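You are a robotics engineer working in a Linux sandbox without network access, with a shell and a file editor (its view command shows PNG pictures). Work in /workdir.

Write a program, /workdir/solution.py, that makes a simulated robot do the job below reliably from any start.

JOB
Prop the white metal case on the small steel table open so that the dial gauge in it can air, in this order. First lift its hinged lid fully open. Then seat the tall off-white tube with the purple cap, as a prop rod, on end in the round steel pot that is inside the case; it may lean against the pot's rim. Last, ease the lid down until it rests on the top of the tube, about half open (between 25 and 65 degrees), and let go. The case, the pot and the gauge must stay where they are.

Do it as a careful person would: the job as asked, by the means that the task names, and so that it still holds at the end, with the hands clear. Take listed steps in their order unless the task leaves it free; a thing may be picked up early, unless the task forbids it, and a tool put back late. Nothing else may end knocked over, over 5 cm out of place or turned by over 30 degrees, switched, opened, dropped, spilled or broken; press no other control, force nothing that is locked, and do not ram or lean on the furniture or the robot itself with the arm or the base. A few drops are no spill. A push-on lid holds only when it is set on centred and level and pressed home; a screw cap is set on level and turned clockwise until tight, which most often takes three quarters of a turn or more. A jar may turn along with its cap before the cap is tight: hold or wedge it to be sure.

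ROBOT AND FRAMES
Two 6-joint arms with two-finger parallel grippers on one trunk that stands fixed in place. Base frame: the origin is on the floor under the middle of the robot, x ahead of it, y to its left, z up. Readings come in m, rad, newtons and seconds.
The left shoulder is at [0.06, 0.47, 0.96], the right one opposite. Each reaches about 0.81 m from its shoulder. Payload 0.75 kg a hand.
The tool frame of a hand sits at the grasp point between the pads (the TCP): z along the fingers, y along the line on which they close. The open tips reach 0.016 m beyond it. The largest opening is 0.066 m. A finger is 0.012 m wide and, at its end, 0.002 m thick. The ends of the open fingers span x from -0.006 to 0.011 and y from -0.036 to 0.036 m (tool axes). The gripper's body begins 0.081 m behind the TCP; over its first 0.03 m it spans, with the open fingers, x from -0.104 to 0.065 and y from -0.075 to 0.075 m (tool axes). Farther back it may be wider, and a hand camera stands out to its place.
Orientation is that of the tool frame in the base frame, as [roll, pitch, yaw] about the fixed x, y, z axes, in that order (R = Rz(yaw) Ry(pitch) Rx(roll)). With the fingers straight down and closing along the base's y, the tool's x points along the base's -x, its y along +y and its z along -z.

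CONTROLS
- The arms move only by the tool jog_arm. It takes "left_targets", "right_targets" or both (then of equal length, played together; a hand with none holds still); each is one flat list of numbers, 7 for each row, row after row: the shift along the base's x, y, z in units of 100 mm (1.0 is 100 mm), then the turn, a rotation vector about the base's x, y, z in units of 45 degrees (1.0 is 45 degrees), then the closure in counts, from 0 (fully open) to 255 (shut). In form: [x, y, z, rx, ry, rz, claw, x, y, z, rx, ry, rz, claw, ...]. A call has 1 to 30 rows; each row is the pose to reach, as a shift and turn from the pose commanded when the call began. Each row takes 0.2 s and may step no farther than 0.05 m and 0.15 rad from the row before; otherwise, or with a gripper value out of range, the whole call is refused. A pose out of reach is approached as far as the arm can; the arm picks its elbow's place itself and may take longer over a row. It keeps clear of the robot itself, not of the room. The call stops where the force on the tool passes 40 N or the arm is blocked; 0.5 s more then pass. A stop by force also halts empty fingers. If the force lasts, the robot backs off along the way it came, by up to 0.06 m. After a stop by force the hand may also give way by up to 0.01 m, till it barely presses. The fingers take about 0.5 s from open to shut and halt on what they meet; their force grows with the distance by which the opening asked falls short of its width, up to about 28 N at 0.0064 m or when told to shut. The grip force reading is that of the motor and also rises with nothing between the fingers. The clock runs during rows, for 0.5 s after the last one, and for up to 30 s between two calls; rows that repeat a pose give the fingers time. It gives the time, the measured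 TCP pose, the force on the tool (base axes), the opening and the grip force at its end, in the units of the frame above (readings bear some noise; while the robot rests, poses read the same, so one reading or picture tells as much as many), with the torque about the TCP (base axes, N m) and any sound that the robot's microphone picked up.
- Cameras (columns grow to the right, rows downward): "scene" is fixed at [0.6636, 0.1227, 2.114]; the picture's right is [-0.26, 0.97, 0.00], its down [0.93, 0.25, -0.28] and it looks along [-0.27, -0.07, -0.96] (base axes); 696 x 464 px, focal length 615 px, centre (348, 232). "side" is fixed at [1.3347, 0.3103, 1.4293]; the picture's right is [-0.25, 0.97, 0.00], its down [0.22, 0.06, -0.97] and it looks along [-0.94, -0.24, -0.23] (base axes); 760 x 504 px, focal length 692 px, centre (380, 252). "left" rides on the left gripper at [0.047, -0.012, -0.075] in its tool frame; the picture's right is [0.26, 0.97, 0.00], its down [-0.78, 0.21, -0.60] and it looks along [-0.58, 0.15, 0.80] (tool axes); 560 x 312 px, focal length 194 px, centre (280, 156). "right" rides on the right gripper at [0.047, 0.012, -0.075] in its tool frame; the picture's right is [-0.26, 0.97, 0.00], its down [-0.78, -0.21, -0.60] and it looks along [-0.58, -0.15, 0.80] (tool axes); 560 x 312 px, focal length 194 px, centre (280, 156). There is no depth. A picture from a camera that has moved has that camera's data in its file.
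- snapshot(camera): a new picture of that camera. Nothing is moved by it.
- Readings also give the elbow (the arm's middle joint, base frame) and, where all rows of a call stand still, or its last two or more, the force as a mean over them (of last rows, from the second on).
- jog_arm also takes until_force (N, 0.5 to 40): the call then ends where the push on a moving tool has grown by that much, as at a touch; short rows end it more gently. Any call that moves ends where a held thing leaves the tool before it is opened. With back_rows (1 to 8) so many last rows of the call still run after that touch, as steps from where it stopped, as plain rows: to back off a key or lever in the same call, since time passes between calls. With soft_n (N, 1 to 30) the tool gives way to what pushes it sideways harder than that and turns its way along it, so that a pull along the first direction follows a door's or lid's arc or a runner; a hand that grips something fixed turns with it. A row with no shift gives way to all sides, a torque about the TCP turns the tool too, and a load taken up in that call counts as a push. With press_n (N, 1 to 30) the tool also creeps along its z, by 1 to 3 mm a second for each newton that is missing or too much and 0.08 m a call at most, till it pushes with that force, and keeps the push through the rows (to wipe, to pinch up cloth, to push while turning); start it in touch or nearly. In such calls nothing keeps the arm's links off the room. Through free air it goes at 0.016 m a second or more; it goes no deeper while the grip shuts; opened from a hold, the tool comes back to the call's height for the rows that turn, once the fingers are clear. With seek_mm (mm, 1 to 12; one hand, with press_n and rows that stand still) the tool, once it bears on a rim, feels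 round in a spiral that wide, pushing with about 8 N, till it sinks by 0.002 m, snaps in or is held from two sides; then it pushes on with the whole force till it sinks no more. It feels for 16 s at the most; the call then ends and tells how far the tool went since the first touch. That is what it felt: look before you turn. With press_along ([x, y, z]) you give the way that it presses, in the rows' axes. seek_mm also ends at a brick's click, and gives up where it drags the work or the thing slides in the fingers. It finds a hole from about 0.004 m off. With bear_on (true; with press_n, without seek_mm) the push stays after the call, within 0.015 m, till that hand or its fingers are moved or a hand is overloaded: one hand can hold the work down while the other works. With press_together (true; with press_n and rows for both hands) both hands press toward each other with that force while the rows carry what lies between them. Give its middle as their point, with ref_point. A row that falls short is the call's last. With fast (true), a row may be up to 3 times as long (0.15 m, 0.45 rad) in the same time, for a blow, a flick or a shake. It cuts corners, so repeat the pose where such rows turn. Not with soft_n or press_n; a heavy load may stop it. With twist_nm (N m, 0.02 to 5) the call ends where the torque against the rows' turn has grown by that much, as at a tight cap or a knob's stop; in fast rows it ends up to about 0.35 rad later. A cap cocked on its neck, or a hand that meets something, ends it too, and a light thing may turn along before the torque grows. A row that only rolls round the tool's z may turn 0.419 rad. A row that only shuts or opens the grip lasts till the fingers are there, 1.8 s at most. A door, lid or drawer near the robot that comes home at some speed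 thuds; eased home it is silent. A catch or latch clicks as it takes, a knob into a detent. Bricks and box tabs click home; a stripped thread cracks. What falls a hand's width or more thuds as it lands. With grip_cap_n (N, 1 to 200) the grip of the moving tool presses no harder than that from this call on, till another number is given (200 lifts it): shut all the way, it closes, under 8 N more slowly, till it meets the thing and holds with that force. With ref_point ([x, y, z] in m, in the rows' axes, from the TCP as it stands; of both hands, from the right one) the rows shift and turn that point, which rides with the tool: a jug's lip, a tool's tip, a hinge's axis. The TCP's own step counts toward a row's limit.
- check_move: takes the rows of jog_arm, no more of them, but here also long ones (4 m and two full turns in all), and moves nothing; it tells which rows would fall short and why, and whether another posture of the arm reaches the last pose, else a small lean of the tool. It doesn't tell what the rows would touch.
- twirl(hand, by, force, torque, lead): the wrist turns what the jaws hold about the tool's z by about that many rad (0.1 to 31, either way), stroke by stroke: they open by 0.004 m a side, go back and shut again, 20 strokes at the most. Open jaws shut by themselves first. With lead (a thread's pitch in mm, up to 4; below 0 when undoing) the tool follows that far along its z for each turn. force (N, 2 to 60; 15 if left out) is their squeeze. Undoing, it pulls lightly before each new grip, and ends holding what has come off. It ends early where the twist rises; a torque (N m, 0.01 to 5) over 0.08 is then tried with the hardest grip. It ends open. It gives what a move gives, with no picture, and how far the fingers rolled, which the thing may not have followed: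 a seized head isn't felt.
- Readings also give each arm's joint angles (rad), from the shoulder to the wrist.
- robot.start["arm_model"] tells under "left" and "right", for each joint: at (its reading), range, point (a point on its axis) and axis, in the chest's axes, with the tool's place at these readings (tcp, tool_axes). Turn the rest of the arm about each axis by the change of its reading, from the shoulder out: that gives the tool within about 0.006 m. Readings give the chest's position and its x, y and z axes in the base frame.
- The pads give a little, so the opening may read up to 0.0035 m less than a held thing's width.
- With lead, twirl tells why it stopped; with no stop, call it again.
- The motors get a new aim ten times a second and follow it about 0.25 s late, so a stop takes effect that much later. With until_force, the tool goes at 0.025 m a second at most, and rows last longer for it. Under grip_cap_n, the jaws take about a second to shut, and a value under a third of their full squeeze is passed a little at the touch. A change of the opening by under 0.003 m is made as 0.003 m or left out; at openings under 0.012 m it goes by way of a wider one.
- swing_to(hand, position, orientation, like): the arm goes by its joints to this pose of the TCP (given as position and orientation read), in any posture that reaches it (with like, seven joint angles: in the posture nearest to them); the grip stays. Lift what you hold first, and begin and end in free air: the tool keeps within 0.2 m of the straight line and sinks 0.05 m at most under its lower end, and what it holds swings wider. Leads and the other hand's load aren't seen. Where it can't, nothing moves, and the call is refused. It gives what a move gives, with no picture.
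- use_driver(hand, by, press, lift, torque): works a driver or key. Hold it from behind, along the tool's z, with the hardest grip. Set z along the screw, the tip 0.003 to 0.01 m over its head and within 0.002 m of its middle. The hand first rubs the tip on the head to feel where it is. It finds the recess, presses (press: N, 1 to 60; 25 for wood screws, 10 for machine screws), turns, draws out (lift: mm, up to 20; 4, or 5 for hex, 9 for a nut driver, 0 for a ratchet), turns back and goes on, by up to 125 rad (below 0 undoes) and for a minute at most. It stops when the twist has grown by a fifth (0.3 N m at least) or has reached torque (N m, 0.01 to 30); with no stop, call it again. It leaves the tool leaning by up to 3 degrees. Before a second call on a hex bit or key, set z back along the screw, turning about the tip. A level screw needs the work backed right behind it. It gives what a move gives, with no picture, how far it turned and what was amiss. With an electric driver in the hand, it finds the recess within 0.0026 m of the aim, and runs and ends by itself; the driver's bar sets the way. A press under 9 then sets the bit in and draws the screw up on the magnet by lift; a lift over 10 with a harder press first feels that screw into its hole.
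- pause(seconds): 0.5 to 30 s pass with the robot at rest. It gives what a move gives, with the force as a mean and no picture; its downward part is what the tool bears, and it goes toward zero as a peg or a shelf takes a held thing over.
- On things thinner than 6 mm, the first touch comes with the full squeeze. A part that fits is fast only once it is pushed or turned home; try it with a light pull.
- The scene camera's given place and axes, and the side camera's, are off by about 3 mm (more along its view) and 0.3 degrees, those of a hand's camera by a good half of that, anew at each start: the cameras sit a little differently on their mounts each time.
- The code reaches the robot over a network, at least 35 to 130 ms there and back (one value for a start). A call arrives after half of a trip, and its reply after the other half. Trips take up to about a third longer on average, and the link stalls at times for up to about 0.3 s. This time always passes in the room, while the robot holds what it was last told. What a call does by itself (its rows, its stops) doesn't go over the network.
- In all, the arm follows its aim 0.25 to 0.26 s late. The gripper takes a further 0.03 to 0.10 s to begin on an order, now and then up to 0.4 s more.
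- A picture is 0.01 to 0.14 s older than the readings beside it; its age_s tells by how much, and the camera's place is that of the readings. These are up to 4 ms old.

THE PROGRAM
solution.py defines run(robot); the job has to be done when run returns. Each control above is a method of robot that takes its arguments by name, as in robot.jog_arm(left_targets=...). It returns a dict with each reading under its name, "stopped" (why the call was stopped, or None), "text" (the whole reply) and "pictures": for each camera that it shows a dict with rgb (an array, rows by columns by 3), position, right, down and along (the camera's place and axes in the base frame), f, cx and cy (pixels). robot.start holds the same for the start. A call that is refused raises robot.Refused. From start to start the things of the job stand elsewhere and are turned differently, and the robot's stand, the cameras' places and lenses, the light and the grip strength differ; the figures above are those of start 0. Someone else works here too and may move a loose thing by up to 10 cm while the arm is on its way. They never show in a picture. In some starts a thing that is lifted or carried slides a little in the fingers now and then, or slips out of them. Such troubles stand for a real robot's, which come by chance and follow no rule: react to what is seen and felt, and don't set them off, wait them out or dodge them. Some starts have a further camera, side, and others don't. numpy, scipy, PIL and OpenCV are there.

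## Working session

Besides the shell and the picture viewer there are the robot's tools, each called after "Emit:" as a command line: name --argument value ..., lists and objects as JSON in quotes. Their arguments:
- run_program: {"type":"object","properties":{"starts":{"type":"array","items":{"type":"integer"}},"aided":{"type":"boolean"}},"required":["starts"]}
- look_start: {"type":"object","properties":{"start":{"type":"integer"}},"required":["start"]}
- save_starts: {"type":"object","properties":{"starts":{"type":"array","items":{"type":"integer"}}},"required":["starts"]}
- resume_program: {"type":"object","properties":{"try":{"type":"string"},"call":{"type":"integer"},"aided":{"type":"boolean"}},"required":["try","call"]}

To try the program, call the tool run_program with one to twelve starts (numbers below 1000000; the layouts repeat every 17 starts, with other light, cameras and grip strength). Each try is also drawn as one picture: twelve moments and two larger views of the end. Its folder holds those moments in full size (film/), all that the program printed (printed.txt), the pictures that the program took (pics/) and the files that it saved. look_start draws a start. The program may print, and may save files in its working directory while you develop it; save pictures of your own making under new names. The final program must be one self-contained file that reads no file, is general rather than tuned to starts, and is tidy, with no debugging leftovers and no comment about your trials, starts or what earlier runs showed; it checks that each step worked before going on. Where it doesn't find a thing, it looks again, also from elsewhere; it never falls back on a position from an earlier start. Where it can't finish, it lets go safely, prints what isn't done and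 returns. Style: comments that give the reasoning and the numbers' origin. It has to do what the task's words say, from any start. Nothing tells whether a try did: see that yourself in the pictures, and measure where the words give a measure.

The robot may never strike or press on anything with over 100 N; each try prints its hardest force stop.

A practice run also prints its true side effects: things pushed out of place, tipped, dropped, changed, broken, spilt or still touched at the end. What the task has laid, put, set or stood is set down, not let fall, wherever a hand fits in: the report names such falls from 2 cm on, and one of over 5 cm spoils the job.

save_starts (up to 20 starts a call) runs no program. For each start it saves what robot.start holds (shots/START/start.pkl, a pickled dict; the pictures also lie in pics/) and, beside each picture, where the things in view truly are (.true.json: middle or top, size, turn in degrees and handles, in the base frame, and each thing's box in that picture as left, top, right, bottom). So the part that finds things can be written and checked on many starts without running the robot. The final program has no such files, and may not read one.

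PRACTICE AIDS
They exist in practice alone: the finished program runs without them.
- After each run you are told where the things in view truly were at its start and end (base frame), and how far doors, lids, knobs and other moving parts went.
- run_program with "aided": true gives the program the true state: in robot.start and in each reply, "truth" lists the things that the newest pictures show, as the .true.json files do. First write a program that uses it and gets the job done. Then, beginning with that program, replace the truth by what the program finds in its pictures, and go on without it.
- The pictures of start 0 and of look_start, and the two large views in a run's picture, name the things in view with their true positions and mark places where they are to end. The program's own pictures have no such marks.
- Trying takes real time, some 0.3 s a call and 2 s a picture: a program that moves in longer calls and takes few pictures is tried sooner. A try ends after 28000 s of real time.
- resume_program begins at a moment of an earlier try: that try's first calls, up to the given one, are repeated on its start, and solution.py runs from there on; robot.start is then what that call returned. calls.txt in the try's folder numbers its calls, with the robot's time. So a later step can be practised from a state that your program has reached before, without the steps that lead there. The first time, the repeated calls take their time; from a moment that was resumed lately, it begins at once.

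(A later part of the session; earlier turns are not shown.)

```bash
cd /workdir && cat src/d_find.py src/e_arm.py
```

```text
def peaks(merit, places, apart, count):
    """Indices of the best places, no two of them near each other."""
    found = []
    for k in np.argsort(-merit)[:2000]:
        if len(found) < count and np.all(norm(places[found] - places[k], axis=1) > apart):
            found.append(k)
    return found


def grid(*axes):
    return np.stack(np.meshgrid(*axes, indexing="ij"), axis=-1).reshape(-1, len(axes))


# All of the table's height that the arms can work on.
AREA_X, AREA_Y = (0.22, 0.80), (-0.45, 0.52)


def find_case(views, state, lids, slack):
    """Searches the whole area for the case; `slack` is the spread of what else may be off."""
    cell = grid(*[np.arange(-0.05, 0.05, 0.01)] * 2)
    guesses, merit = [], []
    for x, y, yaw, lid in grid(np.arange(AREA_X[0] + 0.08, AREA_X[1], 0.1), np.arange(*AREA_Y, 0.1),
                               np.arange(-32, 33, 8) * DEG, lids):
        middle = with_lid(state, lid)
        middle[CASE], middle[YAW] = (x, y, TABLE_HEIGHT), yaw
        outlines = [Outline(view, middle, ("body", "lid"), spread(case=0.01), False) for view in views]
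        merit.append(sum(o.support(cell / 0.01, 0) / (o.weight.sum() + 300) for o in outlines))
        guesses.append(middle + np.pad(cell, ((0, 0), (0, STATE_SIZE - 2))))
    guesses = np.vstack(guesses)
    sigma = np.maximum(spread(case=0.01, height=0.003, yaw=3), slack)
    return max((Fit(views, guesses[k], ("body", "lid"), sigma, tube_known=False)
                for k in peaks(np.concatenate(merit), guesses[:, :2], 0.025, 6)), key=lambda fit: fit.score)


CAP_SPOTS = np.vstack([ring(0.016, 0.001, 12), ring(CAP_RADIUS, -CAP_HEIGHT / 2, 24)])[:, :3]
NECK_SPOTS = ring(TUBE_RADIUS, -0.03, 24)[:, :3]


def cap_colour(views, state):
    """How purple the cap is, less how purple the bare neck is: the label is purple, too."""
    def purple(spots):
        points, shares = to_base(state, "tube", spots), [np.zeros(1)]
        for view in views:
            uv = view.pixels(state, points)
            seen = ~hidden(state, points, view.camera(state)[1]) & (view.read(view.free, uv) > 0)
            shares.append(view.read(view.purple, uv[seen]))
        return np.concatenate(shares).mean()

    return purple(CAP_SPOTS) - purple(NECK_SPOTS)


def best_tube(views, state, guesses, sigma):
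    """The best fit from several guesses of the tube's top and axis, judged by outline and colour."""
    fits = [Fit(views, with_tube(state, top, axis), ("tube",), sigma) for top, axis in guesses]
    for fit in fits:
        fit.score *= np.clip(2 * cap_colour(views, fit.state), 0, 1)
    return max(fits, key=lambda fit: fit.score)


def find_tube(views, state, pot_found):
    """Searches the whole area for the tube: standing, in the pot, or lying."""
    def purple_spots(height, spots, count):
        tops = grid(np.arange(*AREA_X, 0.006), np.arange(*AREA_Y, 0.006), [state[CASE][2] + height])
        merit = sum(view.read(view.maps[1], view.pixels(state, tops[:, None] + spots), BINS).mean(axis=1)
                    for view in views)
        return tops[peaks(merit, tops, 0.02, count)]

    guesses = [(top, Z) for top in purple_spots(TUBE_LENGTH, CAP_SPOTS, 8)]
    fits = [best_tube(views, state, guesses, spread(tube=(0.01, 0.01, 0.003)))]
    if pot_found:
        axes = [Z] + [turn(Z * a) @ turn(X * 10 * DEG) @ Z for a in np.arange(6) * np.pi / 3]
        guesses = [(to_base(state, "pot", POT_FLOOR * Z) + TUBE_LENGTH * axis, axis) for axis in axes]
        fits.append(best_tube(views, state, guesses, spread(tube=(0.01, 0.01, 0.003), tube_turn=(4, 4, 0))))
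    return max(fits, key=lambda fit: fit.score)


def find_pot(views, state):
    """Searches the floor of the open case for the pot."""
    fits = []
    for x in np.linspace(-0.09, 0.09, 5):
        guess = state.copy()
        guess[POT] = x, 0.0
        fits.append(Fit(views, guess, ("pot",), spread(pot=0.02)))
    fits = [fit for fit in fits if np.all(np.abs(fit.state[POT]) < BODY[1, :2] - POT_MOUTH + 0.003)] or fits
    return max(fits, key=lambda fit: fit.score)


# ------------------------------------------------------------------------------------------------
# The arms
# ------------------------------------------------------------------------------------------------
class Failed(Exception):
    """A step did not work."""


class Stopped(Failed):
    """A move ended early."""


FULL_GAP = 0.066
SHOULDER, ELBOW, WRIST = 1, 3, 5  # of the seven joint readings; the third is always 0
# How far a joint's command must lead it to move it backward and forward (rad), as measured in
# free air: friction leaves a dead band between the two. Each arm refines these as it goes.
LEADS = np.array([[-2, -35, 0, -13, 0, -5, -3], [2, -3, 0, -1, 4, 3, 3]]) / 1000
# Beyond this span from shoulder to wrist the joints' friction alone reads as a 40 N push.
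LONGEST_SPAN = 0.565


def hand_balls(gap):
    """The hand as balls in the tool frame."""
    balls = [(0, 0, -0.14, 0.04), (0, 0, -0.2, 0.04), (0.05, 0, -0.085, 0.018), (-0.075, 0, -0.115, 0.028)]
    for k in (1, -1):
        balls += [(x, k * (gap / 2 + 0.001), 0.014, 0.002) for x in (-0.004, 0.009)]
        balls += [(x, k * (gap / 2 + 0.008), -0.02, 0.009) for x in (-0.008, 0.01)]
        balls += [(x, k * (gap / 2 + 0.019), -0.057, 0.019) for x in (-0.015, 0.012)]
        balls += [(x, k * y, -0.092, 0.011) for x in (-0.025, 0.015) for y in (0.03, 0.065)]
        balls += [(-0.094, k * 0.015, -0.1, 0.01)]
    return np.array(balls)


class Arm:
    """Moves one arm along paths of joint angles. Poses given to it are true poses of the hand."""

    def __init__(self, robot, side):
        self.robot, self.side = robot, side
        model = robot.start["arm_model"][side]
        chest = np.array(robot.start["chest position"])
        shoulder, elbow, wrist = np.array(model["point"])[[SHOULDER, ELBOW, WRIST]] + chest
        self.shoulder, self.limits = shoulder, np.array(model["range"])
        self.upper, self.fore = norm(elbow - shoulder), norm(wrist - elbow)
        self.hand = norm(np.array(model["tcp"]) + chest - wrist)
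        rise, fore_rise = (np.arctan2(v[2], v[0]) for v in (elbow - shoulder, wrist - elbow))
        self.upper_zero, self.elbow_zero = model["at"][SHOULDER] + rise, model["at"][ELBOW] - rise + fore_rise
        self.sense = np.sign(model["axis"][0][2])
        self.take_readings(robot.start)
        self.sent = self.p, self.R
        self.aim, self.turned_at = self.q.copy(), self.q.copy()
        self.forward_way, self.leads = np.zeros(7, bool), LEADS.copy()
        self.closure = 0
        self.sag = np.zeros(7)  # how far the joints give under what the hand carries
        self.error = np.zeros(6)  # shift and turn from the hand as read to the true hand

    def take_readings(self, reply):
        self.p = np.array(reply[self.side + "_position"])
        self.R = Rotation.from_euler("xyz", reply[self.side + "_orientation"]).as_matrix()
        self.q = np.array(reply[self.side + "_joint angles"])
        self.gap = reply[self.side + "_finger_gap"]

    def true_pose(self, p=None, R=None):
        p, R = (self.p, self.R) if p is None else (p, R)
        return p + self.error[:3], turn(self.error[3:]) @ R

    def forward(self, q):
        """TCP, tool axes, elbow and wrist at these joint angles."""
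        heading, rise = turn(Z * self.sense * q[0]), self.upper_zero - q[SHOULDER]
        elbow = self.shoulder + heading @ turn(-Y * rise) @ X * self.upper
        R = heading @ turn(Y * (q[ELBOW] - self.elbow_zero - rise))
        wrist = elbow + R[:, 0] * self.fore
        R = R @ turn(X * self.sense * q[4]) @ turn(Y * q[WRIST]) @ turn(X * self.sense * q[6]) @ turn(Y * np.pi / 2)
        return wrist + self.hand * R[:, 2], R, elbow, wrist

    def inverse(self, p, R):
        """Joint angles for a true pose, with the elbow up and the wrist bent as at rest; or None."""
        p, R = p - self.error[:3], turn(-self.error[3:]) @ R
        v = p - self.hand * R[:, 2] - self.shoulder
        span, a, b = norm(v), self.upper, self.fore
        if not abs(a - b) < span < a + b:
            return None
        heading, slope = np.arctan2(v[1], v[0]), np.arctan2(v[2], norm(v[:2]))
        rise = slope + np.arccos((a * a + span * span - b * b) / (2 * a * span))
        fore_rise = slope - np.arccos((b * b + span * span - a * a) / (2 * b * span))
        M = turn(Y * fore_rise) @ turn(-Z * heading) @ R @ turn(-Y * np.pi / 2)
        q = np.array([self.sense * heading, self.upper_zero - rise, 0.0, rise - fore_rise + self.elbow_zero,
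                      self.sense * np.arctan2(M[1, 0], -M[2, 0]), np.arccos(np.clip(M[0, 0], -1, 1)),
                      self.sense * np.arctan2(M[0, 1], M[0, 2])])
        return q if np.all((q >= self.limits[:, 0]) & (q <= self.limits[:, 1])) else None

    def balls(self, q, gap, load=NO_BALLS):
        """The hand, its load and the forearm at these joint angles as balls in the base frame."""
        p, R, elbow, wrist = self.forward(q)
        p, R = self.true_pose(p, R)
        hand = np.vstack([hand_balls(gap), load])
        hand[:, :3] = hand[:, :3] @ R.T + p
        return np.vstack([hand, np.c_[np.linspace(wrist, elbow, 6)[1:], np.full(5, 0.035)]])

    def awkwardness(self, q):
        """0 for an easy posture; 1 at the longest span, a nearly straight wrist or a joint's end."""
        span = norm(self.forward(q)[3] - self.shoulder)
        to_end = np.delete(np.minimum(q - self.limits[:, 0], self.limits[:, 1] - q), 2).min()
        excess = [(span - LONGEST_SPAN) / 0.02 + 1, (0.55 - q[WRIST]) / 0.2, (0.25 - to_end) / 0.15]
        return np.sum(np.maximum(excess, 0) ** 3)

    def _send(self, poses):
        for first in range(0, len(poses), 30):
            rows, (p0, R0) = [], self.sent
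            for p, R in poses[first:first + 30]:
                rows += [*(p - p0) / 0.1, *turn_vector(R @ R0.T) / (45 * DEG), self.closure]
            reply = self.robot.jog_arm(**{self.side + "_targets": [float(v) for v in rows]})
            self.take_readings(reply)
            self.sent = p, R
            if reply["stopped"] or "out of reach" in reply["text"]:
                # The command was reset; where the arm settles tells where it now lies.
                self.take_readings(self.robot.pause(seconds=0.5))
                self.sent = self.forward(self.q + self.sag + self.leads.mean(axis=0))[:2]
                self.aim, self.turned_at = self.q.copy(), self.q.copy()
                raise Stopped(f"the {self.side} arm was stopped ({reply['stopped'] or 'out of reach'})")

    def follow(self, path, free=True):
        """Goes through these joint angles. A move in free air also refines the joints' leads."""
        poses, since = [], self.turned_at.copy()
        for q in path:
            moved = np.abs(q - self.turned_at) > 0.002
            way = np.where(moved, q > self.turned_at, self.forward_way)
            since = np.where(way != self.forward_way, self.turned_at, since)
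            self.forward_way, self.turned_at = way, np.where(moved, q, self.turned_at)
            p, R = self.forward(q + self.sag + np.where(way, self.leads[1], self.leads[0]))[:2]
            p0, R0 = poses[-1] if poses else self.sent
            w = turn_vector(R @ R0.T)
            n = int(max(norm(p - p0) / 0.045, norm(w) / 0.14)) + 1  # within a row's limits
            poses += [(p0 + (p - p0) * k / n, turn(w * k / n) @ R0) for k in range(1, n + 1)]
        self._send(poses)
        self.aim = path[-1]
        if free:
            miss = np.clip(self.aim - self.q, -0.02, 0.02) * (np.abs(self.aim - since) > 0.01)
            self.leads += miss * np.where([~self.forward_way, self.forward_way], 0.8, 0.4)

    def through(self, poses, free=True):
        path = [self.inverse(p, R) for p, R in poses]
        if any(q is None for q in path) or np.abs(np.diff([self.aim] + path, axis=0)).max() > 1.0:
            raise Failed(f"the {self.side} arm can't reach that way")
        self.follow(path, free)

    def aimed_pose(self):
        return self.true_pose(*self.forward(self.aim)[:2])

    def straight(self, p, R, step=0.015, free=True):
        p0, R0 = self.aimed_pose()
        w = turn_vector(R @ R0.T)
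        n = int(max(norm(p - p0), 0.25 * norm(w)) / step) + 1
        self.through([(p0 + (p - p0) * k / n, turn(w * k / n) @ R0) for k in range(1, n + 1)], free)

    def set_gap(self, gap, rows=3):
        """Opens or shuts the fingers; a gap of 0 grips."""
        self.closure = round(255 * (1 - gap / FULL_GAP))
        self._send([self.sent] * rows)
```

```bash
cd /workdir && cat src/f_plan.py; cat dev/hook.py; cat dev/build.sh dev/pr.sh
```

```text
# ------------------------------------------------------------------------------------------------
# Choosing poses
# ------------------------------------------------------------------------------------------------
SIDE_ROOM = 0.68  # the hands stay about as far to the side as the robot's own stand goes
BAR_GAP = 0.036  # wide enough for the aim's error, and the lower finger still clears the lid
BAR_DEPTH = 0.003  # the bar lies this far behind the TCP, well inside the pads
BAR_STANDOFF, TUBE_STANDOFF = 0.08, 0.085  # from where a hand first looks at what it will grip
TUBE_LIFT = 0.075
CARRY_BOX = np.array([[-0.056, 0.07, 0.083], [0.056, 0.105, 0.095]])
BAR_BOX = np.array([[-0.06, 0.12, 0.0], [0.06, 0.131, 0.044]])


def box_distance(points, box):
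    outside = np.maximum(box[0] - points, points - box[1])
    return norm(np.maximum(outside, 0), axis=1) + np.minimum(outside.max(axis=1), 0)


def clearance(state, balls, spare=(), others=None):
    """The least room between the balls and the things; `spare` names what the hand is to work at."""
    p = balls[:, :3]
    in_case, in_lid = to_part(state, "body", p), to_part(state, "lid", p)
    room = [box_distance(in_case, BODY), box_distance(in_case, CARRY_BOX), box_distance(in_lid, SLAB),
            in_case[:, 2] + (0.01 if "table" in spare else -0.045),  # small things lie about on the table
            SIDE_ROOM - np.abs(p[:, 1])]
    if "bar" not in spare:
        room.append(box_distance(in_lid, BAR_BOX))
    if "tube" not in spare:
        in_tube = to_part(state, "tube", p)
        flat = np.c_[norm(in_tube[:, :2], axis=1), in_tube[:, 2]]
        room.append(box_distance(flat, np.array([[-1, -TUBE_LENGTH], [CAP_RADIUS, 0]])) - 0.008)
    if others is not None:
        room.append(np.min(norm(p[:, None] - others[:, :3], axis=2) - others[:, 3], axis=1))
    return np.min(np.min(room, axis=0) - balls[:, 3])


def trouble(arm, state, pose, gap, spare=(), others=None, room=0.02):
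    """What speaks against a pose: about 1 where posture or room get tight, infinite out of reach."""
    q = arm.inverse(*pose)
    if q is None:
        return np.inf
    lack = max(0.0, 1 - clearance(state, arm.balls(q, gap), spare, others) / room)
    return arm.awkwardness(q) + (1.7 * lack) ** 3


def best_of(choices, troubles):
    """The choice whose worst trouble plus its dislike (the first value yielded) is least."""
    best, least = None, np.inf
    for choice in choices:
        values = troubles(*choice)
        dislike = total = next(values)
        for value in values:
            total = max(total, dislike + value)
            if total >= least:
                break
        if total < least:
            best, least = choice, total
    return best, least


def backed(pose, distance, up=0.0):
    p, R = pose
    return p - distance * R[:, 2] + up * Z, R


class BarGrip:
    """A hand's hold on the bar while the lid goes from `first` to `last`.

    The hand stands `along` the bar, leans along it, and is rolled about it from square to the lid.
    It turns with the lid but for `slip`, which the bar turns in the pads to spare the wrist. That
    is done by 70 degrees: later on the pads' friction on the bar would drag the light case."""

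    def __init__(self, first, last, along, roll, lean, slip):
        self.first, self.last, self.along, self.roll, self.lean, self.slip = first, last, along, roll, lean, slip

    def pose(self, state):
        share = np.clip((state[LID] - self.first) / (min(self.last, 70 * DEG) - self.first), 0, 1)
        rolled = turn(X * (self.roll - share * self.slip))
        y, z = rolled @ Y, rolled @ turn(-Y * self.lean) @ -Z
        R = frame(state, "lid")[0] @ np.c_[np.cross(y, z), y, z]
        return to_base(state, "lid", BAR + self.along * X) + BAR_DEPTH * R[:, 2], R

    def arc(self, state, tcp, first, last, step):
        """Poses from one angle to another, on the arc through where the hand is in this state."""
        offset, poses = tcp - self.pose(state)[0], []
        for angle in np.linspace(first, last, int(abs(last - first) / step) + 2)[1:]:
            at = with_lid(state, angle)
            p, R = self.pose(at)
            # Over the top of the arc the hand bears down a little (6 mm is about 2.5 N):
            # were it to pull up instead, the case would lift and slide.
            down = np.interp(angle, [35 * DEG, 60 * DEG], [0, 0.006])
            poses.append((p + offset - down * (frame(at, "lid")[0] @ unit(BAR)), R))
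        return poses


def choose_bar_grip(arm, state, first, last, alongs, others=None):
    """The best BarGrip between two angles of the lid (None if there is none), and its trouble."""
    def troubles(along, roll, lean, slip):
        yield 0.3 * (roll / (50 * DEG)) ** 2 + 0.3 * (lean / (20 * DEG) - 1) ** 2 + 0.3 * (slip / (30 * DEG)) ** 2
        grip = BarGrip(first, last, along, roll, lean, slip)
        yield trouble(arm, state, grip.pose(state), BAR_GAP, ("bar",), room=0.012)
        yield trouble(arm, state, backed(grip.pose(state), BAR_STANDOFF), BAR_GAP, ("bar",))
        for angle in np.linspace(last, first, 6):
            at = with_lid(state, angle)
            yield trouble(arm, at, grip.pose(at), 0.01, ("bar",), others if angle == last else None, room=0.012)

    choices = grid(alongs, np.arange(-70, 71, 5) * DEG, np.arange(0, 46, 5) * DEG, np.arange(0, 51, 10) * DEG)
    choice, cost = best_of(choices, troubles)
    return None if choice is None else BarGrip(first, last, *choice), cost


def choose_lid_grips(left, right, state):
    """The right hand's grip, and before it the left's if that has to lift the bar within its reach.

    The right hand works the lid from the hinge's side, which leaves the opening to the left one."""
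    near_end, far_end = [-0.033], [0.02, 0.03]  # of the bar's straight part, less half a finger
    grip, cost = choose_bar_grip(right, state, min(state[LID], 35 * DEG), LID_STOP, near_end)
    lift = None
    if cost > 3 and state[LID] < 5 * DEG:
        for angle in np.array([15, 20, 25, 30, 35]) * DEG:
            at = with_lid(state, angle)
            take, take_cost = choose_bar_grip(right, at, angle, LID_STOP, near_end)
            if take_cost < cost:
                taker = right.balls(right.inverse(*take.pose(at)), BAR_GAP)
                give, give_cost = choose_bar_grip(left, state, 0.0, angle, far_end, taker)
                if give_cost < cost:
                    lift, grip, cost = give, take, max(give_cost, take_cost)
    if grip is None:
        raise Failed("the lid's bar is out of reach")
    return lift, grip


def level_axes(heading, pitch):
    """Tool axes for fingers that close level and point `pitch` below level, the camera on top."""
    return turn(Z * heading) @ turn(Y * pitch) @ np.c_[Z, -Y, X]


def choose_look_pose(arm, state, spot, bearing, distance, rise):
    """An easy pose that points at a spot from about this bearing, distance and rise over it."""
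    def pose(d_bearing, d_distance, d_rise):
        R = level_axes(bearing + d_bearing, np.arctan2(rise + d_rise, distance + d_distance + 0.055))
        return spot + (rise + d_rise) * Z - (distance + d_distance) * (turn(Z * (bearing + d_bearing)) @ X), R

    def troubles(*change):
        yield np.sum((np.array(change) / (30 * DEG, 0.06, 0.05)) ** 2)
        for lid in (state[LID], 30 * DEG):
            yield trouble(arm, with_lid(state, lid), pose(*change), FULL_GAP, room=0.05)

    change, _ = best_of(grid(np.arange(-45, 46, 15) * DEG, [-0.06, -0.03, 0, 0.03], [-0.03, 0, 0.03]), troubles)
    if change is None:
        raise Failed("there is no pose from which to look")
    return pose(*change)


def tube_pose(state, heading, pitch, below):
    """The hand on the tube, `below` its cap, with the tube's axis just behind the TCP."""
    R = frame(state, "tube")[0] @ level_axes(heading, pitch)
    return to_base(state, "tube", -below * Z) + 0.004 * R[:, 2], R


def carry_pose(foot, held, heading, tilt):
    """The hand that has the tube's foot there; `held` is the foot and the tube's axis in tool axes.
    A tilt swings the foot forward, which brings the wrist back toward the shoulder."""
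    foot_in_tool, axis = held
    forward = unit(Z - axis * axis[2])
    R = turn(Z * heading) @ turn(-Y * tilt) @ np.array([forward, np.cross(axis, forward), axis])
    return foot - R @ foot_in_tool, R


# Heights of the foot over the table on its way into the pot, and how far it may be tilted there:
# over the case's wall, just over the pot's rim, half-way down, and standing.
WAY_IN = ((BODY[1, 2] + 0.035, 30 * DEG), (POT_RIM + 0.02, 18 * DEG), (0.058, 10 * DEG), (POT_FLOOR, 4 * DEG))


def choose_way_in(arm, state, held):
    """One heading and a tilt for each height of WAY_IN, and the trouble with them."""
    def tilt_at(heading, height, most):
        def troubles(tilt):
            yield 0.3 * (tilt / most) ** 2
            pose = carry_pose(to_base(state, "pot", height * Z), held, heading, tilt)
            yield trouble(arm, state, pose, FULL_GAP, ("tube",))
        return best_of(np.linspace(0, most, 5)[:, None], troubles)

    def troubles(heading):
        yield 0.3 * ((heading - state[YAW] + 85 * DEG) / (25 * DEG)) ** 2
        for height, most in WAY_IN[::-1]:
            yield tilt_at(heading, height, most)[1]

    choice, cost = best_of(state[YAW] + np.arange(-120, -29, 7.5)[:, None] * DEG, troubles)
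    if choice is None:
        return None, None, cost
    return choice[0], [tilt_at(choice[0], *stage)[0][0] for stage in WAY_IN], cost


def choose_tube_grip(arm, state):
    """Heading, pitch and height of a grip that suits both the tube's place and the pot."""
    axes, at_pot = frame(state, "tube")[0], {}
    lying = axes[2, 2] < 0.5
    liked, spare = (-Z, ("tube", "table")) if lying else (turn(Z * -75 * DEG) @ X, ("tube",))

    def troubles(heading, pitch, below):
        yield 1.2 * (1 - liked @ axes @ turn(Z * heading) @ X) + 0.3 * ((pitch - 20 * DEG) / (15 * DEG)) ** 2 \
            + 0.1 * ((below - 0.06) / 0.01) ** 2
        p, R = tube_pose(state, heading, pitch, below)
        for pose in ((p, R), backed((p, R), TUBE_STANDOFF), (p + TUBE_LIFT * Z, R)):
            yield trouble(arm, state, pose, FULL_GAP, spare)
        if (pitch, below) not in at_pot:
            held = (to_base(state, "tube", -TUBE_LENGTH * Z) - p) @ R, axes[:, 2] @ R
            at_pot[pitch, below] = choose_way_in(arm, state, held)[2]
        yield at_pot[pitch, below]

    return best_of(grid(np.arange(-180, 180, 10) * DEG, np.arange(0, 36, 5) * DEG, [0.05, 0.06]), troubles)


def travel(arm, state, pose, others, load=NO_BALLS):
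    """Takes the hand to a pose by its joints, on a bent way where things are on the straight one."""
    goal, spare = arm.inverse(*pose), ("tube",) if len(load) else ()
    if goal is None:
        raise Failed(f"the {arm.side} arm can't reach its next pose")

    def room(q):
        return clearance(state, arm.balls(q, arm.gap, load), spare, others)

    def curve(bend, steps):
        t = np.linspace(0, 1, steps + 1)[1:, None]
        return arm.aim + (goal - arm.aim) * t + 4 * t * (1 - t) * bend

    # Near its ends a way can't have more room than they have.
    wanted = np.interp(np.arange(1, 20), [0, 5, 15, 20], np.minimum([room(arm.aim), 1, 1, room(goal)], 0.04))

    def troubles(*bend):
        yield norm(bend)
        for q, least in zip(curve(np.array(bend), 20), wanted):
            yield arm.awkwardness(q) + (max(0.0, least - room(q)) / 0.015) ** 2

    bends = np.random.default_rng(0).normal(size=(400, 7)) * [0.2, 0.2, 0, 0.25, 0.3, 0.3, 0.3]
    bend, _ = best_of(bends * np.linspace(0, 1, len(bends))[:, None] ** 0.7, troubles)
    steps = int(np.max(np.abs(goal - arm.aim) + 2 * np.abs(bend)) / (0.04 if len(load) else 0.08)) + 2
    arm.follow(list(curve(bend, steps)))


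def withdraw(arm, state, least=0.0):
    """Draws an open hand back along its fingers, as far as gives it the most room."""
    poses = [backed(arm.true_pose(), distance, up) for distance in least + np.arange(0, 0.081, 0.02)
             for up in (0.0, 0.1 * distance)]
    arm.straight(*min(poses, key=lambda pose: trouble(arm, state, pose, arm.gap, room=0.06)), step=0.01)




# ======== development wrapper ========
import pickle, time, traceback, sys
np.set_printoptions(precision=4, suppress=True, linewidth=200)
_LOG = []; _TRUE = {}; _run = run; _JOB = []; _MOVES = []
def _who():
    f = sys._getframe(2); names = []
    while f:
        if 'self' in f.f_locals and isinstance(f.f_locals['self'], Job) and f.f_code.co_name not in ('look', 'refine', 'believe', 'view', 'go'): names.append(f.f_code.co_name)
        f = f.f_back
    return names[0] if names else ''
class _Spy:
    def __init__(s, robot): s._r = robot; s.start = robot.start; s.Refused = robot.Refused; s._t(robot.start); s.n = 0
    def _t(s, r):
        t = r.get('truth'); t = t['things'] if isinstance(t, dict) else t
        for x in t or []:
            if 'centre' in x: _TRUE[x['name']] = x
    def __getattr__(s, name):
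        def call(**kw):
            r = getattr(s._r, name)(**kw); s.n += 1
            if name == 'snapshot': s._t(r)
            else: _MOVES.append((s.n, _who(), kw, {k: v for k, v in r.items() if k not in ('pictures', 'truth')}))
            extra = [l for l in r['text'].split('\n') if not l.startswith(('left_', 'right_', 'chest', 'time', 'taken')) and 'allow a turn' not in l and 'stops so far' not in l]
            if name != 'snapshot' and (extra or r['stopped']): print('  TEXT', s.n, _who(), extra)
            return r
        return call
def _i(v, k=1000): return '[' + ' '.join('%d' % round(x * k) for x in v) + ']'
def _truth():
    out = ''
    if 'gauge case lid' in _TRUE:
        x = _TRUE['gauge case lid']; _TRUE.setdefault('p0', np.array(x['pivot']))
        out += 'lid %.1f piv %s' % (x['now'], _i(np.array(x['pivot']) - _TRUE['p0']))
        if 'oil pot' in _TRUE and 'grease cartridge' in _TRUE:
            t = _TRUE['grease cartridge']; d = np.array(t['centre']) - _TRUE['oil pot']['centre'] - [0, 0, 0.071]
            if norm(d[:2]) < 0.06: out += ' mid %s tilt %s' % (_i(d), t['tilt'])
    return out
def _note(f, views, side):
    job = _JOB[0]; s = f.state; arm = getattr(job, side); who = _who(); sg = f.sigma
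    _LOG.append(dict(who=who, pics=[v._args for v in views], side=side, guess=f.guess.copy(), state=s.copy(), parts=f.parts, sigma=sg, truth=dict(_TRUE), n=job.robot.n, score=f.score))
    txt = '%3d %s %s %.2f' % (job.robot.n, who[:10], side[0], f.score)
    if sg[HAND].any(): txt += ' e%s%s' % (_i(s[HAND]), _i(s[HAND_TURN], 1 / DEG))
    if sg[LID]: txt += ' LID %.1f' % (s[LID] / DEG)
    if sg[0]: txt += ' d%s' % _i((s - f.guess)[:2])
    if sg[POT].any(): txt += ' POT%s' % _i(s[POT])
    if sg[TUBE].any():
        d = to_part(s, 'pot', to_base(s, 'tube', -0.105 * Z)) - [0, 0, 0.117]
        txt += ' mid%s foot%s tilt%s' % (_i(d), _i(to_part(s, 'pot', to_base(s, 'tube', -0.21 * Z))), _i(s[TUBE_TURN][:2], 1 / DEG)) if norm(d[:2]) < 0.06 and job.pot_found else ' dt%s' % _i((s - f.guess)[TUBE])
        if 'grease cartridge' in _TRUE and norm(d[:2]) > 0.06: txt += ' terr%s' % _i(to_base(s, 'tube', -0.105 * Z) - _TRUE['grease cartridge']['centre'])
    a = job.right if who == 'watch' else arm
    txt += ' %sm%s g%.1f' % (a.side[0], _i(a.p - a.forward(a.aim)[0]), a.gap * 1000)
    print(txt, '|', _truth())
_fi = Fit.__init__
def _fi2(self, views, *a, **k):
    _fi(self, views, *a, **k)
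    if sys._getframe(1).f_code.co_name in ('refine', 'locate_pot'): _note(self, views, next((v._args[1].side for v in views if v._args[1]), 'left'))
Fit.__init__ = _fi2
def _wrap(fn):
    def g(views, *a, **k):
        f = fn(views, *a, **k); _note(f, views, 'left'); return f
    return g
find_case, find_pot, best_tube = _wrap(find_case), _wrap(find_pot), _wrap(best_tube)
_vi = View.__init__
def _vi2(self, picture, arm=None, balls=np.zeros((0, 4))):
    import types
    _vi(self, picture, arm, balls); self._args = (picture, arm and types.SimpleNamespace(p=arm.p, R=arm.R, gap=arm.gap, side=arm.side), balls)
View.__init__ = _vi2
_ji = Job.__init__
def _ji2(self, robot): _ji(self, robot); _JOB.append(self)
Job.__init__ = _ji2
def run(robot):
    t = time.time()
    try: _run(_Spy(robot))
    except Exception: print(traceback.format_exc()[-900:])
    pickle.dump(_LOG, open('log.pkl', 'wb')); pickle.dump(_MOVES, open('moves.pkl', 'wb')); print('real time %.0f' % (time.time() - t)); print(' ' * 2500)
cd /workdir; cat src/[a-y]_*.py > solution.py; [ "$1" = final ] || cat dev/hook.py >> solution.py; python -c "import ast;ast.parse(open('solution.py').read())"
# pr.sh START [pattern]
d=$(ls -d /workdir/runs/*_start$1 | tail -1); echo "== $d"; grep -v '^ *$' $d/printed.txt | grep -E "${2:-.}" | sed 's/\[ /[/g; s/\. / /g' | cut -c1-200
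```

Emit:
run_program --starts '[12,15,10,16,1,3]' --aided true

```text
start 12: the program ran to its end; ended at 150 s after 83 calls; force stops 0; side effects: none; picture: runs/014_start12/film.png
truly, at the start (base frame, m): gauge case lid middle [0.491, 0.101, 1.063], turned to -0.0 degrees (shut 0.0, open 100.0); grease cartridge middle [0.373, 0.346, 1.025], turned 101.0 degrees; bronze bush middle [0.631, 0.4, 0.94], turned 90.0 degrees
truly, at the end (base frame, m): gauge case lid middle [0.497, 0.092, 1.122], turned to 43.0 degrees (shut 0.0, open 100.0); grease cartridge middle [0.423, 0.149, 1.04], turned 98.0 degrees; oil pot top [0.426, 0.124, 0.933], turned 90.0 degrees; gauge case middle [0.497, 0.116, 0.982], turned -180.0 degrees; oil pot middle [0.426, 0.125, 0.967], turned 90.0 degrees; dial indicator middle [0.579, 0.104, 0.936], turned 90.0 degrees; bronze bush middle [0.631, 0.4, 0.94], turned 90.0 degrees
truly, parts that move: gauge case lid turns from 0 (shut) to 100 (open) degrees: -0 at the start, -0 to 100 on the way, 43 at the end

start 15: the program ran to its end; ended at 158 s after 87 calls; force stops 3, the hardest at 40 N; side effects: none; picture: runs/014_start15/film.png
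truly, at the start (base frame, m): gauge case lid middle [0.51, -0.167, 1.063], turned to -0.0 degrees (shut 0.0, open 100.0); grease cartridge middle [0.535, -0.004, 1.025], turned -64.0 degrees; oil pot middle [0.44, -0.148, 0.966], turned 90.0 degrees; gauge case middle [0.51, -0.155, 0.982], turned -180.0 degrees
truly, at the end (base frame, m): gauge case lid middle [0.512, -0.178, 1.121], turned to 42.8 degrees (shut 0.0, open 100.0); grease cartridge middle [0.446, -0.122, 1.04], turned -67.0 degrees; gauge case middle [0.512, -0.154, 0.982], turned 180.0 degrees; oil pot middle [0.442, -0.146, 0.966], turned 90.0 degrees; dial indicator middle [0.594, -0.167, 0.936], turned 90.0 degrees
truly, parts that move: gauge case lid turns from 0 (shut) to 100 (open) degrees: -0 at the start, -0 to 100 on the way, 42.8 at the end

start 10: the program ran to its end; ended at 144 s after 80 calls; force stops 0; side effects: none; picture: runs/014_start10/film.png
truly, at the start (base frame, m): gauge case lid middle [0.51, 0.045, 1.063], turned to -0.0 degrees (shut 0.0, open 100.0); grease cartridge middle [0.437, 0.287, 1.025], turned -120.0 degrees; bronze bush middle [0.65, 0.344, 0.94], turned 90.0 degrees
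truly, at the end (base frame, m): gauge case lid middle [0.512, 0.032, 1.122], turned to 43.5 degrees (shut 0.0, open 100.0); grease cartridge middle [0.442, 0.089, 1.04], turned -121.0 degrees; oil pot top [0.442, 0.065, 0.933], turned 92.0 degrees; gauge case middle [0.512, 0.056, 0.982], turned -180.0 degrees; oil pot middle [0.442, 0.066, 0.967], turned 92.0 degrees; dial indicator middle [0.594, 0.044, 0.936], turned 90.0 degrees
truly, parts that move: gauge case lid turns from 0 (shut) to 100 (open) degrees: -0 at the start, -0 to 100 on the way, 43.5 at the end

start 16: the program ran to its end; ended at 143 s after 80 calls; force stops 0; side effects: none; picture: runs/014_start16/film.png
truly, at the start (base frame, m): gauge case lid middle [0.543, 0.051, 1.063], turned to -0.0 degrees (shut 0.0, open 100.0); grease cartridge middle [0.577, 0.273, 1.025], turned 116.0 degrees
truly, at the end (base frame, m): gauge case lid middle [0.544, 0.038, 1.122], turned to 43.4 degrees (shut 0.0, open 100.0); grease cartridge middle [0.476, 0.096, 1.04], turned 116.0 degrees; gauge case middle [0.544, 0.062, 0.982], turned 180.0 degrees; oil pot middle [0.475, 0.073, 0.967], turned 91.0 degrees; dial indicator middle [0.627, 0.05, 0.936], turned 90.0 degrees
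truly, parts that move: gauge case lid turns from 0 (shut) to 100 (open) degrees: -0 at the start, -0 to 99.5 on the way, 43.4 at the end

start 1: the program ran to its end; ended at 113 s after 69 calls; force stops 0; side effects: none; picture: runs/014_start1/film.png
truly, at the start (base frame, m): gauge case lid middle [0.507, 0.001, 1.063], turned to -0.0 degrees (shut 0.0, open 100.0); grease cartridge middle [0.511, 0.197, 1.025], turned -75.0 degrees; bronze bush middle [0.647, 0.3, 0.94], turned 90.0 degrees
truly, at the end (base frame, m): gauge case lid middle [0.509, -0.011, 1.122], turned to 43.7 degrees (shut 0.0, open 100.0); grease cartridge middle [0.439, 0.046, 1.04], turned -76.0 degrees; gauge case middle [0.509, 0.013, 0.982], turned -180.0 degrees; oil pot middle [0.438, 0.022, 0.967], turned 90.0 degrees; dial indicator middle [0.591, 0.001, 0.936], turned 90.0 degrees
truly, parts that move: gauge case lid turns from 0 (shut) to 100 (open) degrees: -0 at the start, -0 to 100 on the way, 43.7 at the end

start 3: the program ran to its end; ended at 146 s after 86 calls; force stops 0; side effects: none; picture: runs/014_start3/film.png
truly, at the start (base frame, m): gauge case lid middle [0.405, 0.001, 1.063], turned to -0.0 degrees (shut 0.0, open 100.0); grease cartridge middle [0.436, 0.303, 1.025], turned -171.0 degrees; bronze bush middle [0.545, 0.3, 0.94], turned 90.0 degrees
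truly, at the end (base frame, m): gauge case lid middle [0.41, -0.001, 1.12], turned to 41.8 degrees (shut 0.0, open 100.0); grease cartridge middle [0.339, 0.055, 1.04], turned -176.0 degrees; gauge case middle [0.41, 0.022, 0.982], turned 180.0 degrees; oil pot middle [0.339, 0.03, 0.966], turned 88.0 degrees; dial indicator middle [0.493, 0.01, 0.936], turned 90.0 degrees; bronze bush middle [0.545, 0.3, 0.94], turned 90.0 degrees
truly, parts that move: gauge case lid turns from 0 (shut) to 100 (open) degrees: -0 at the start, -0 to 98.7 on the way, 41.8 at the end
```

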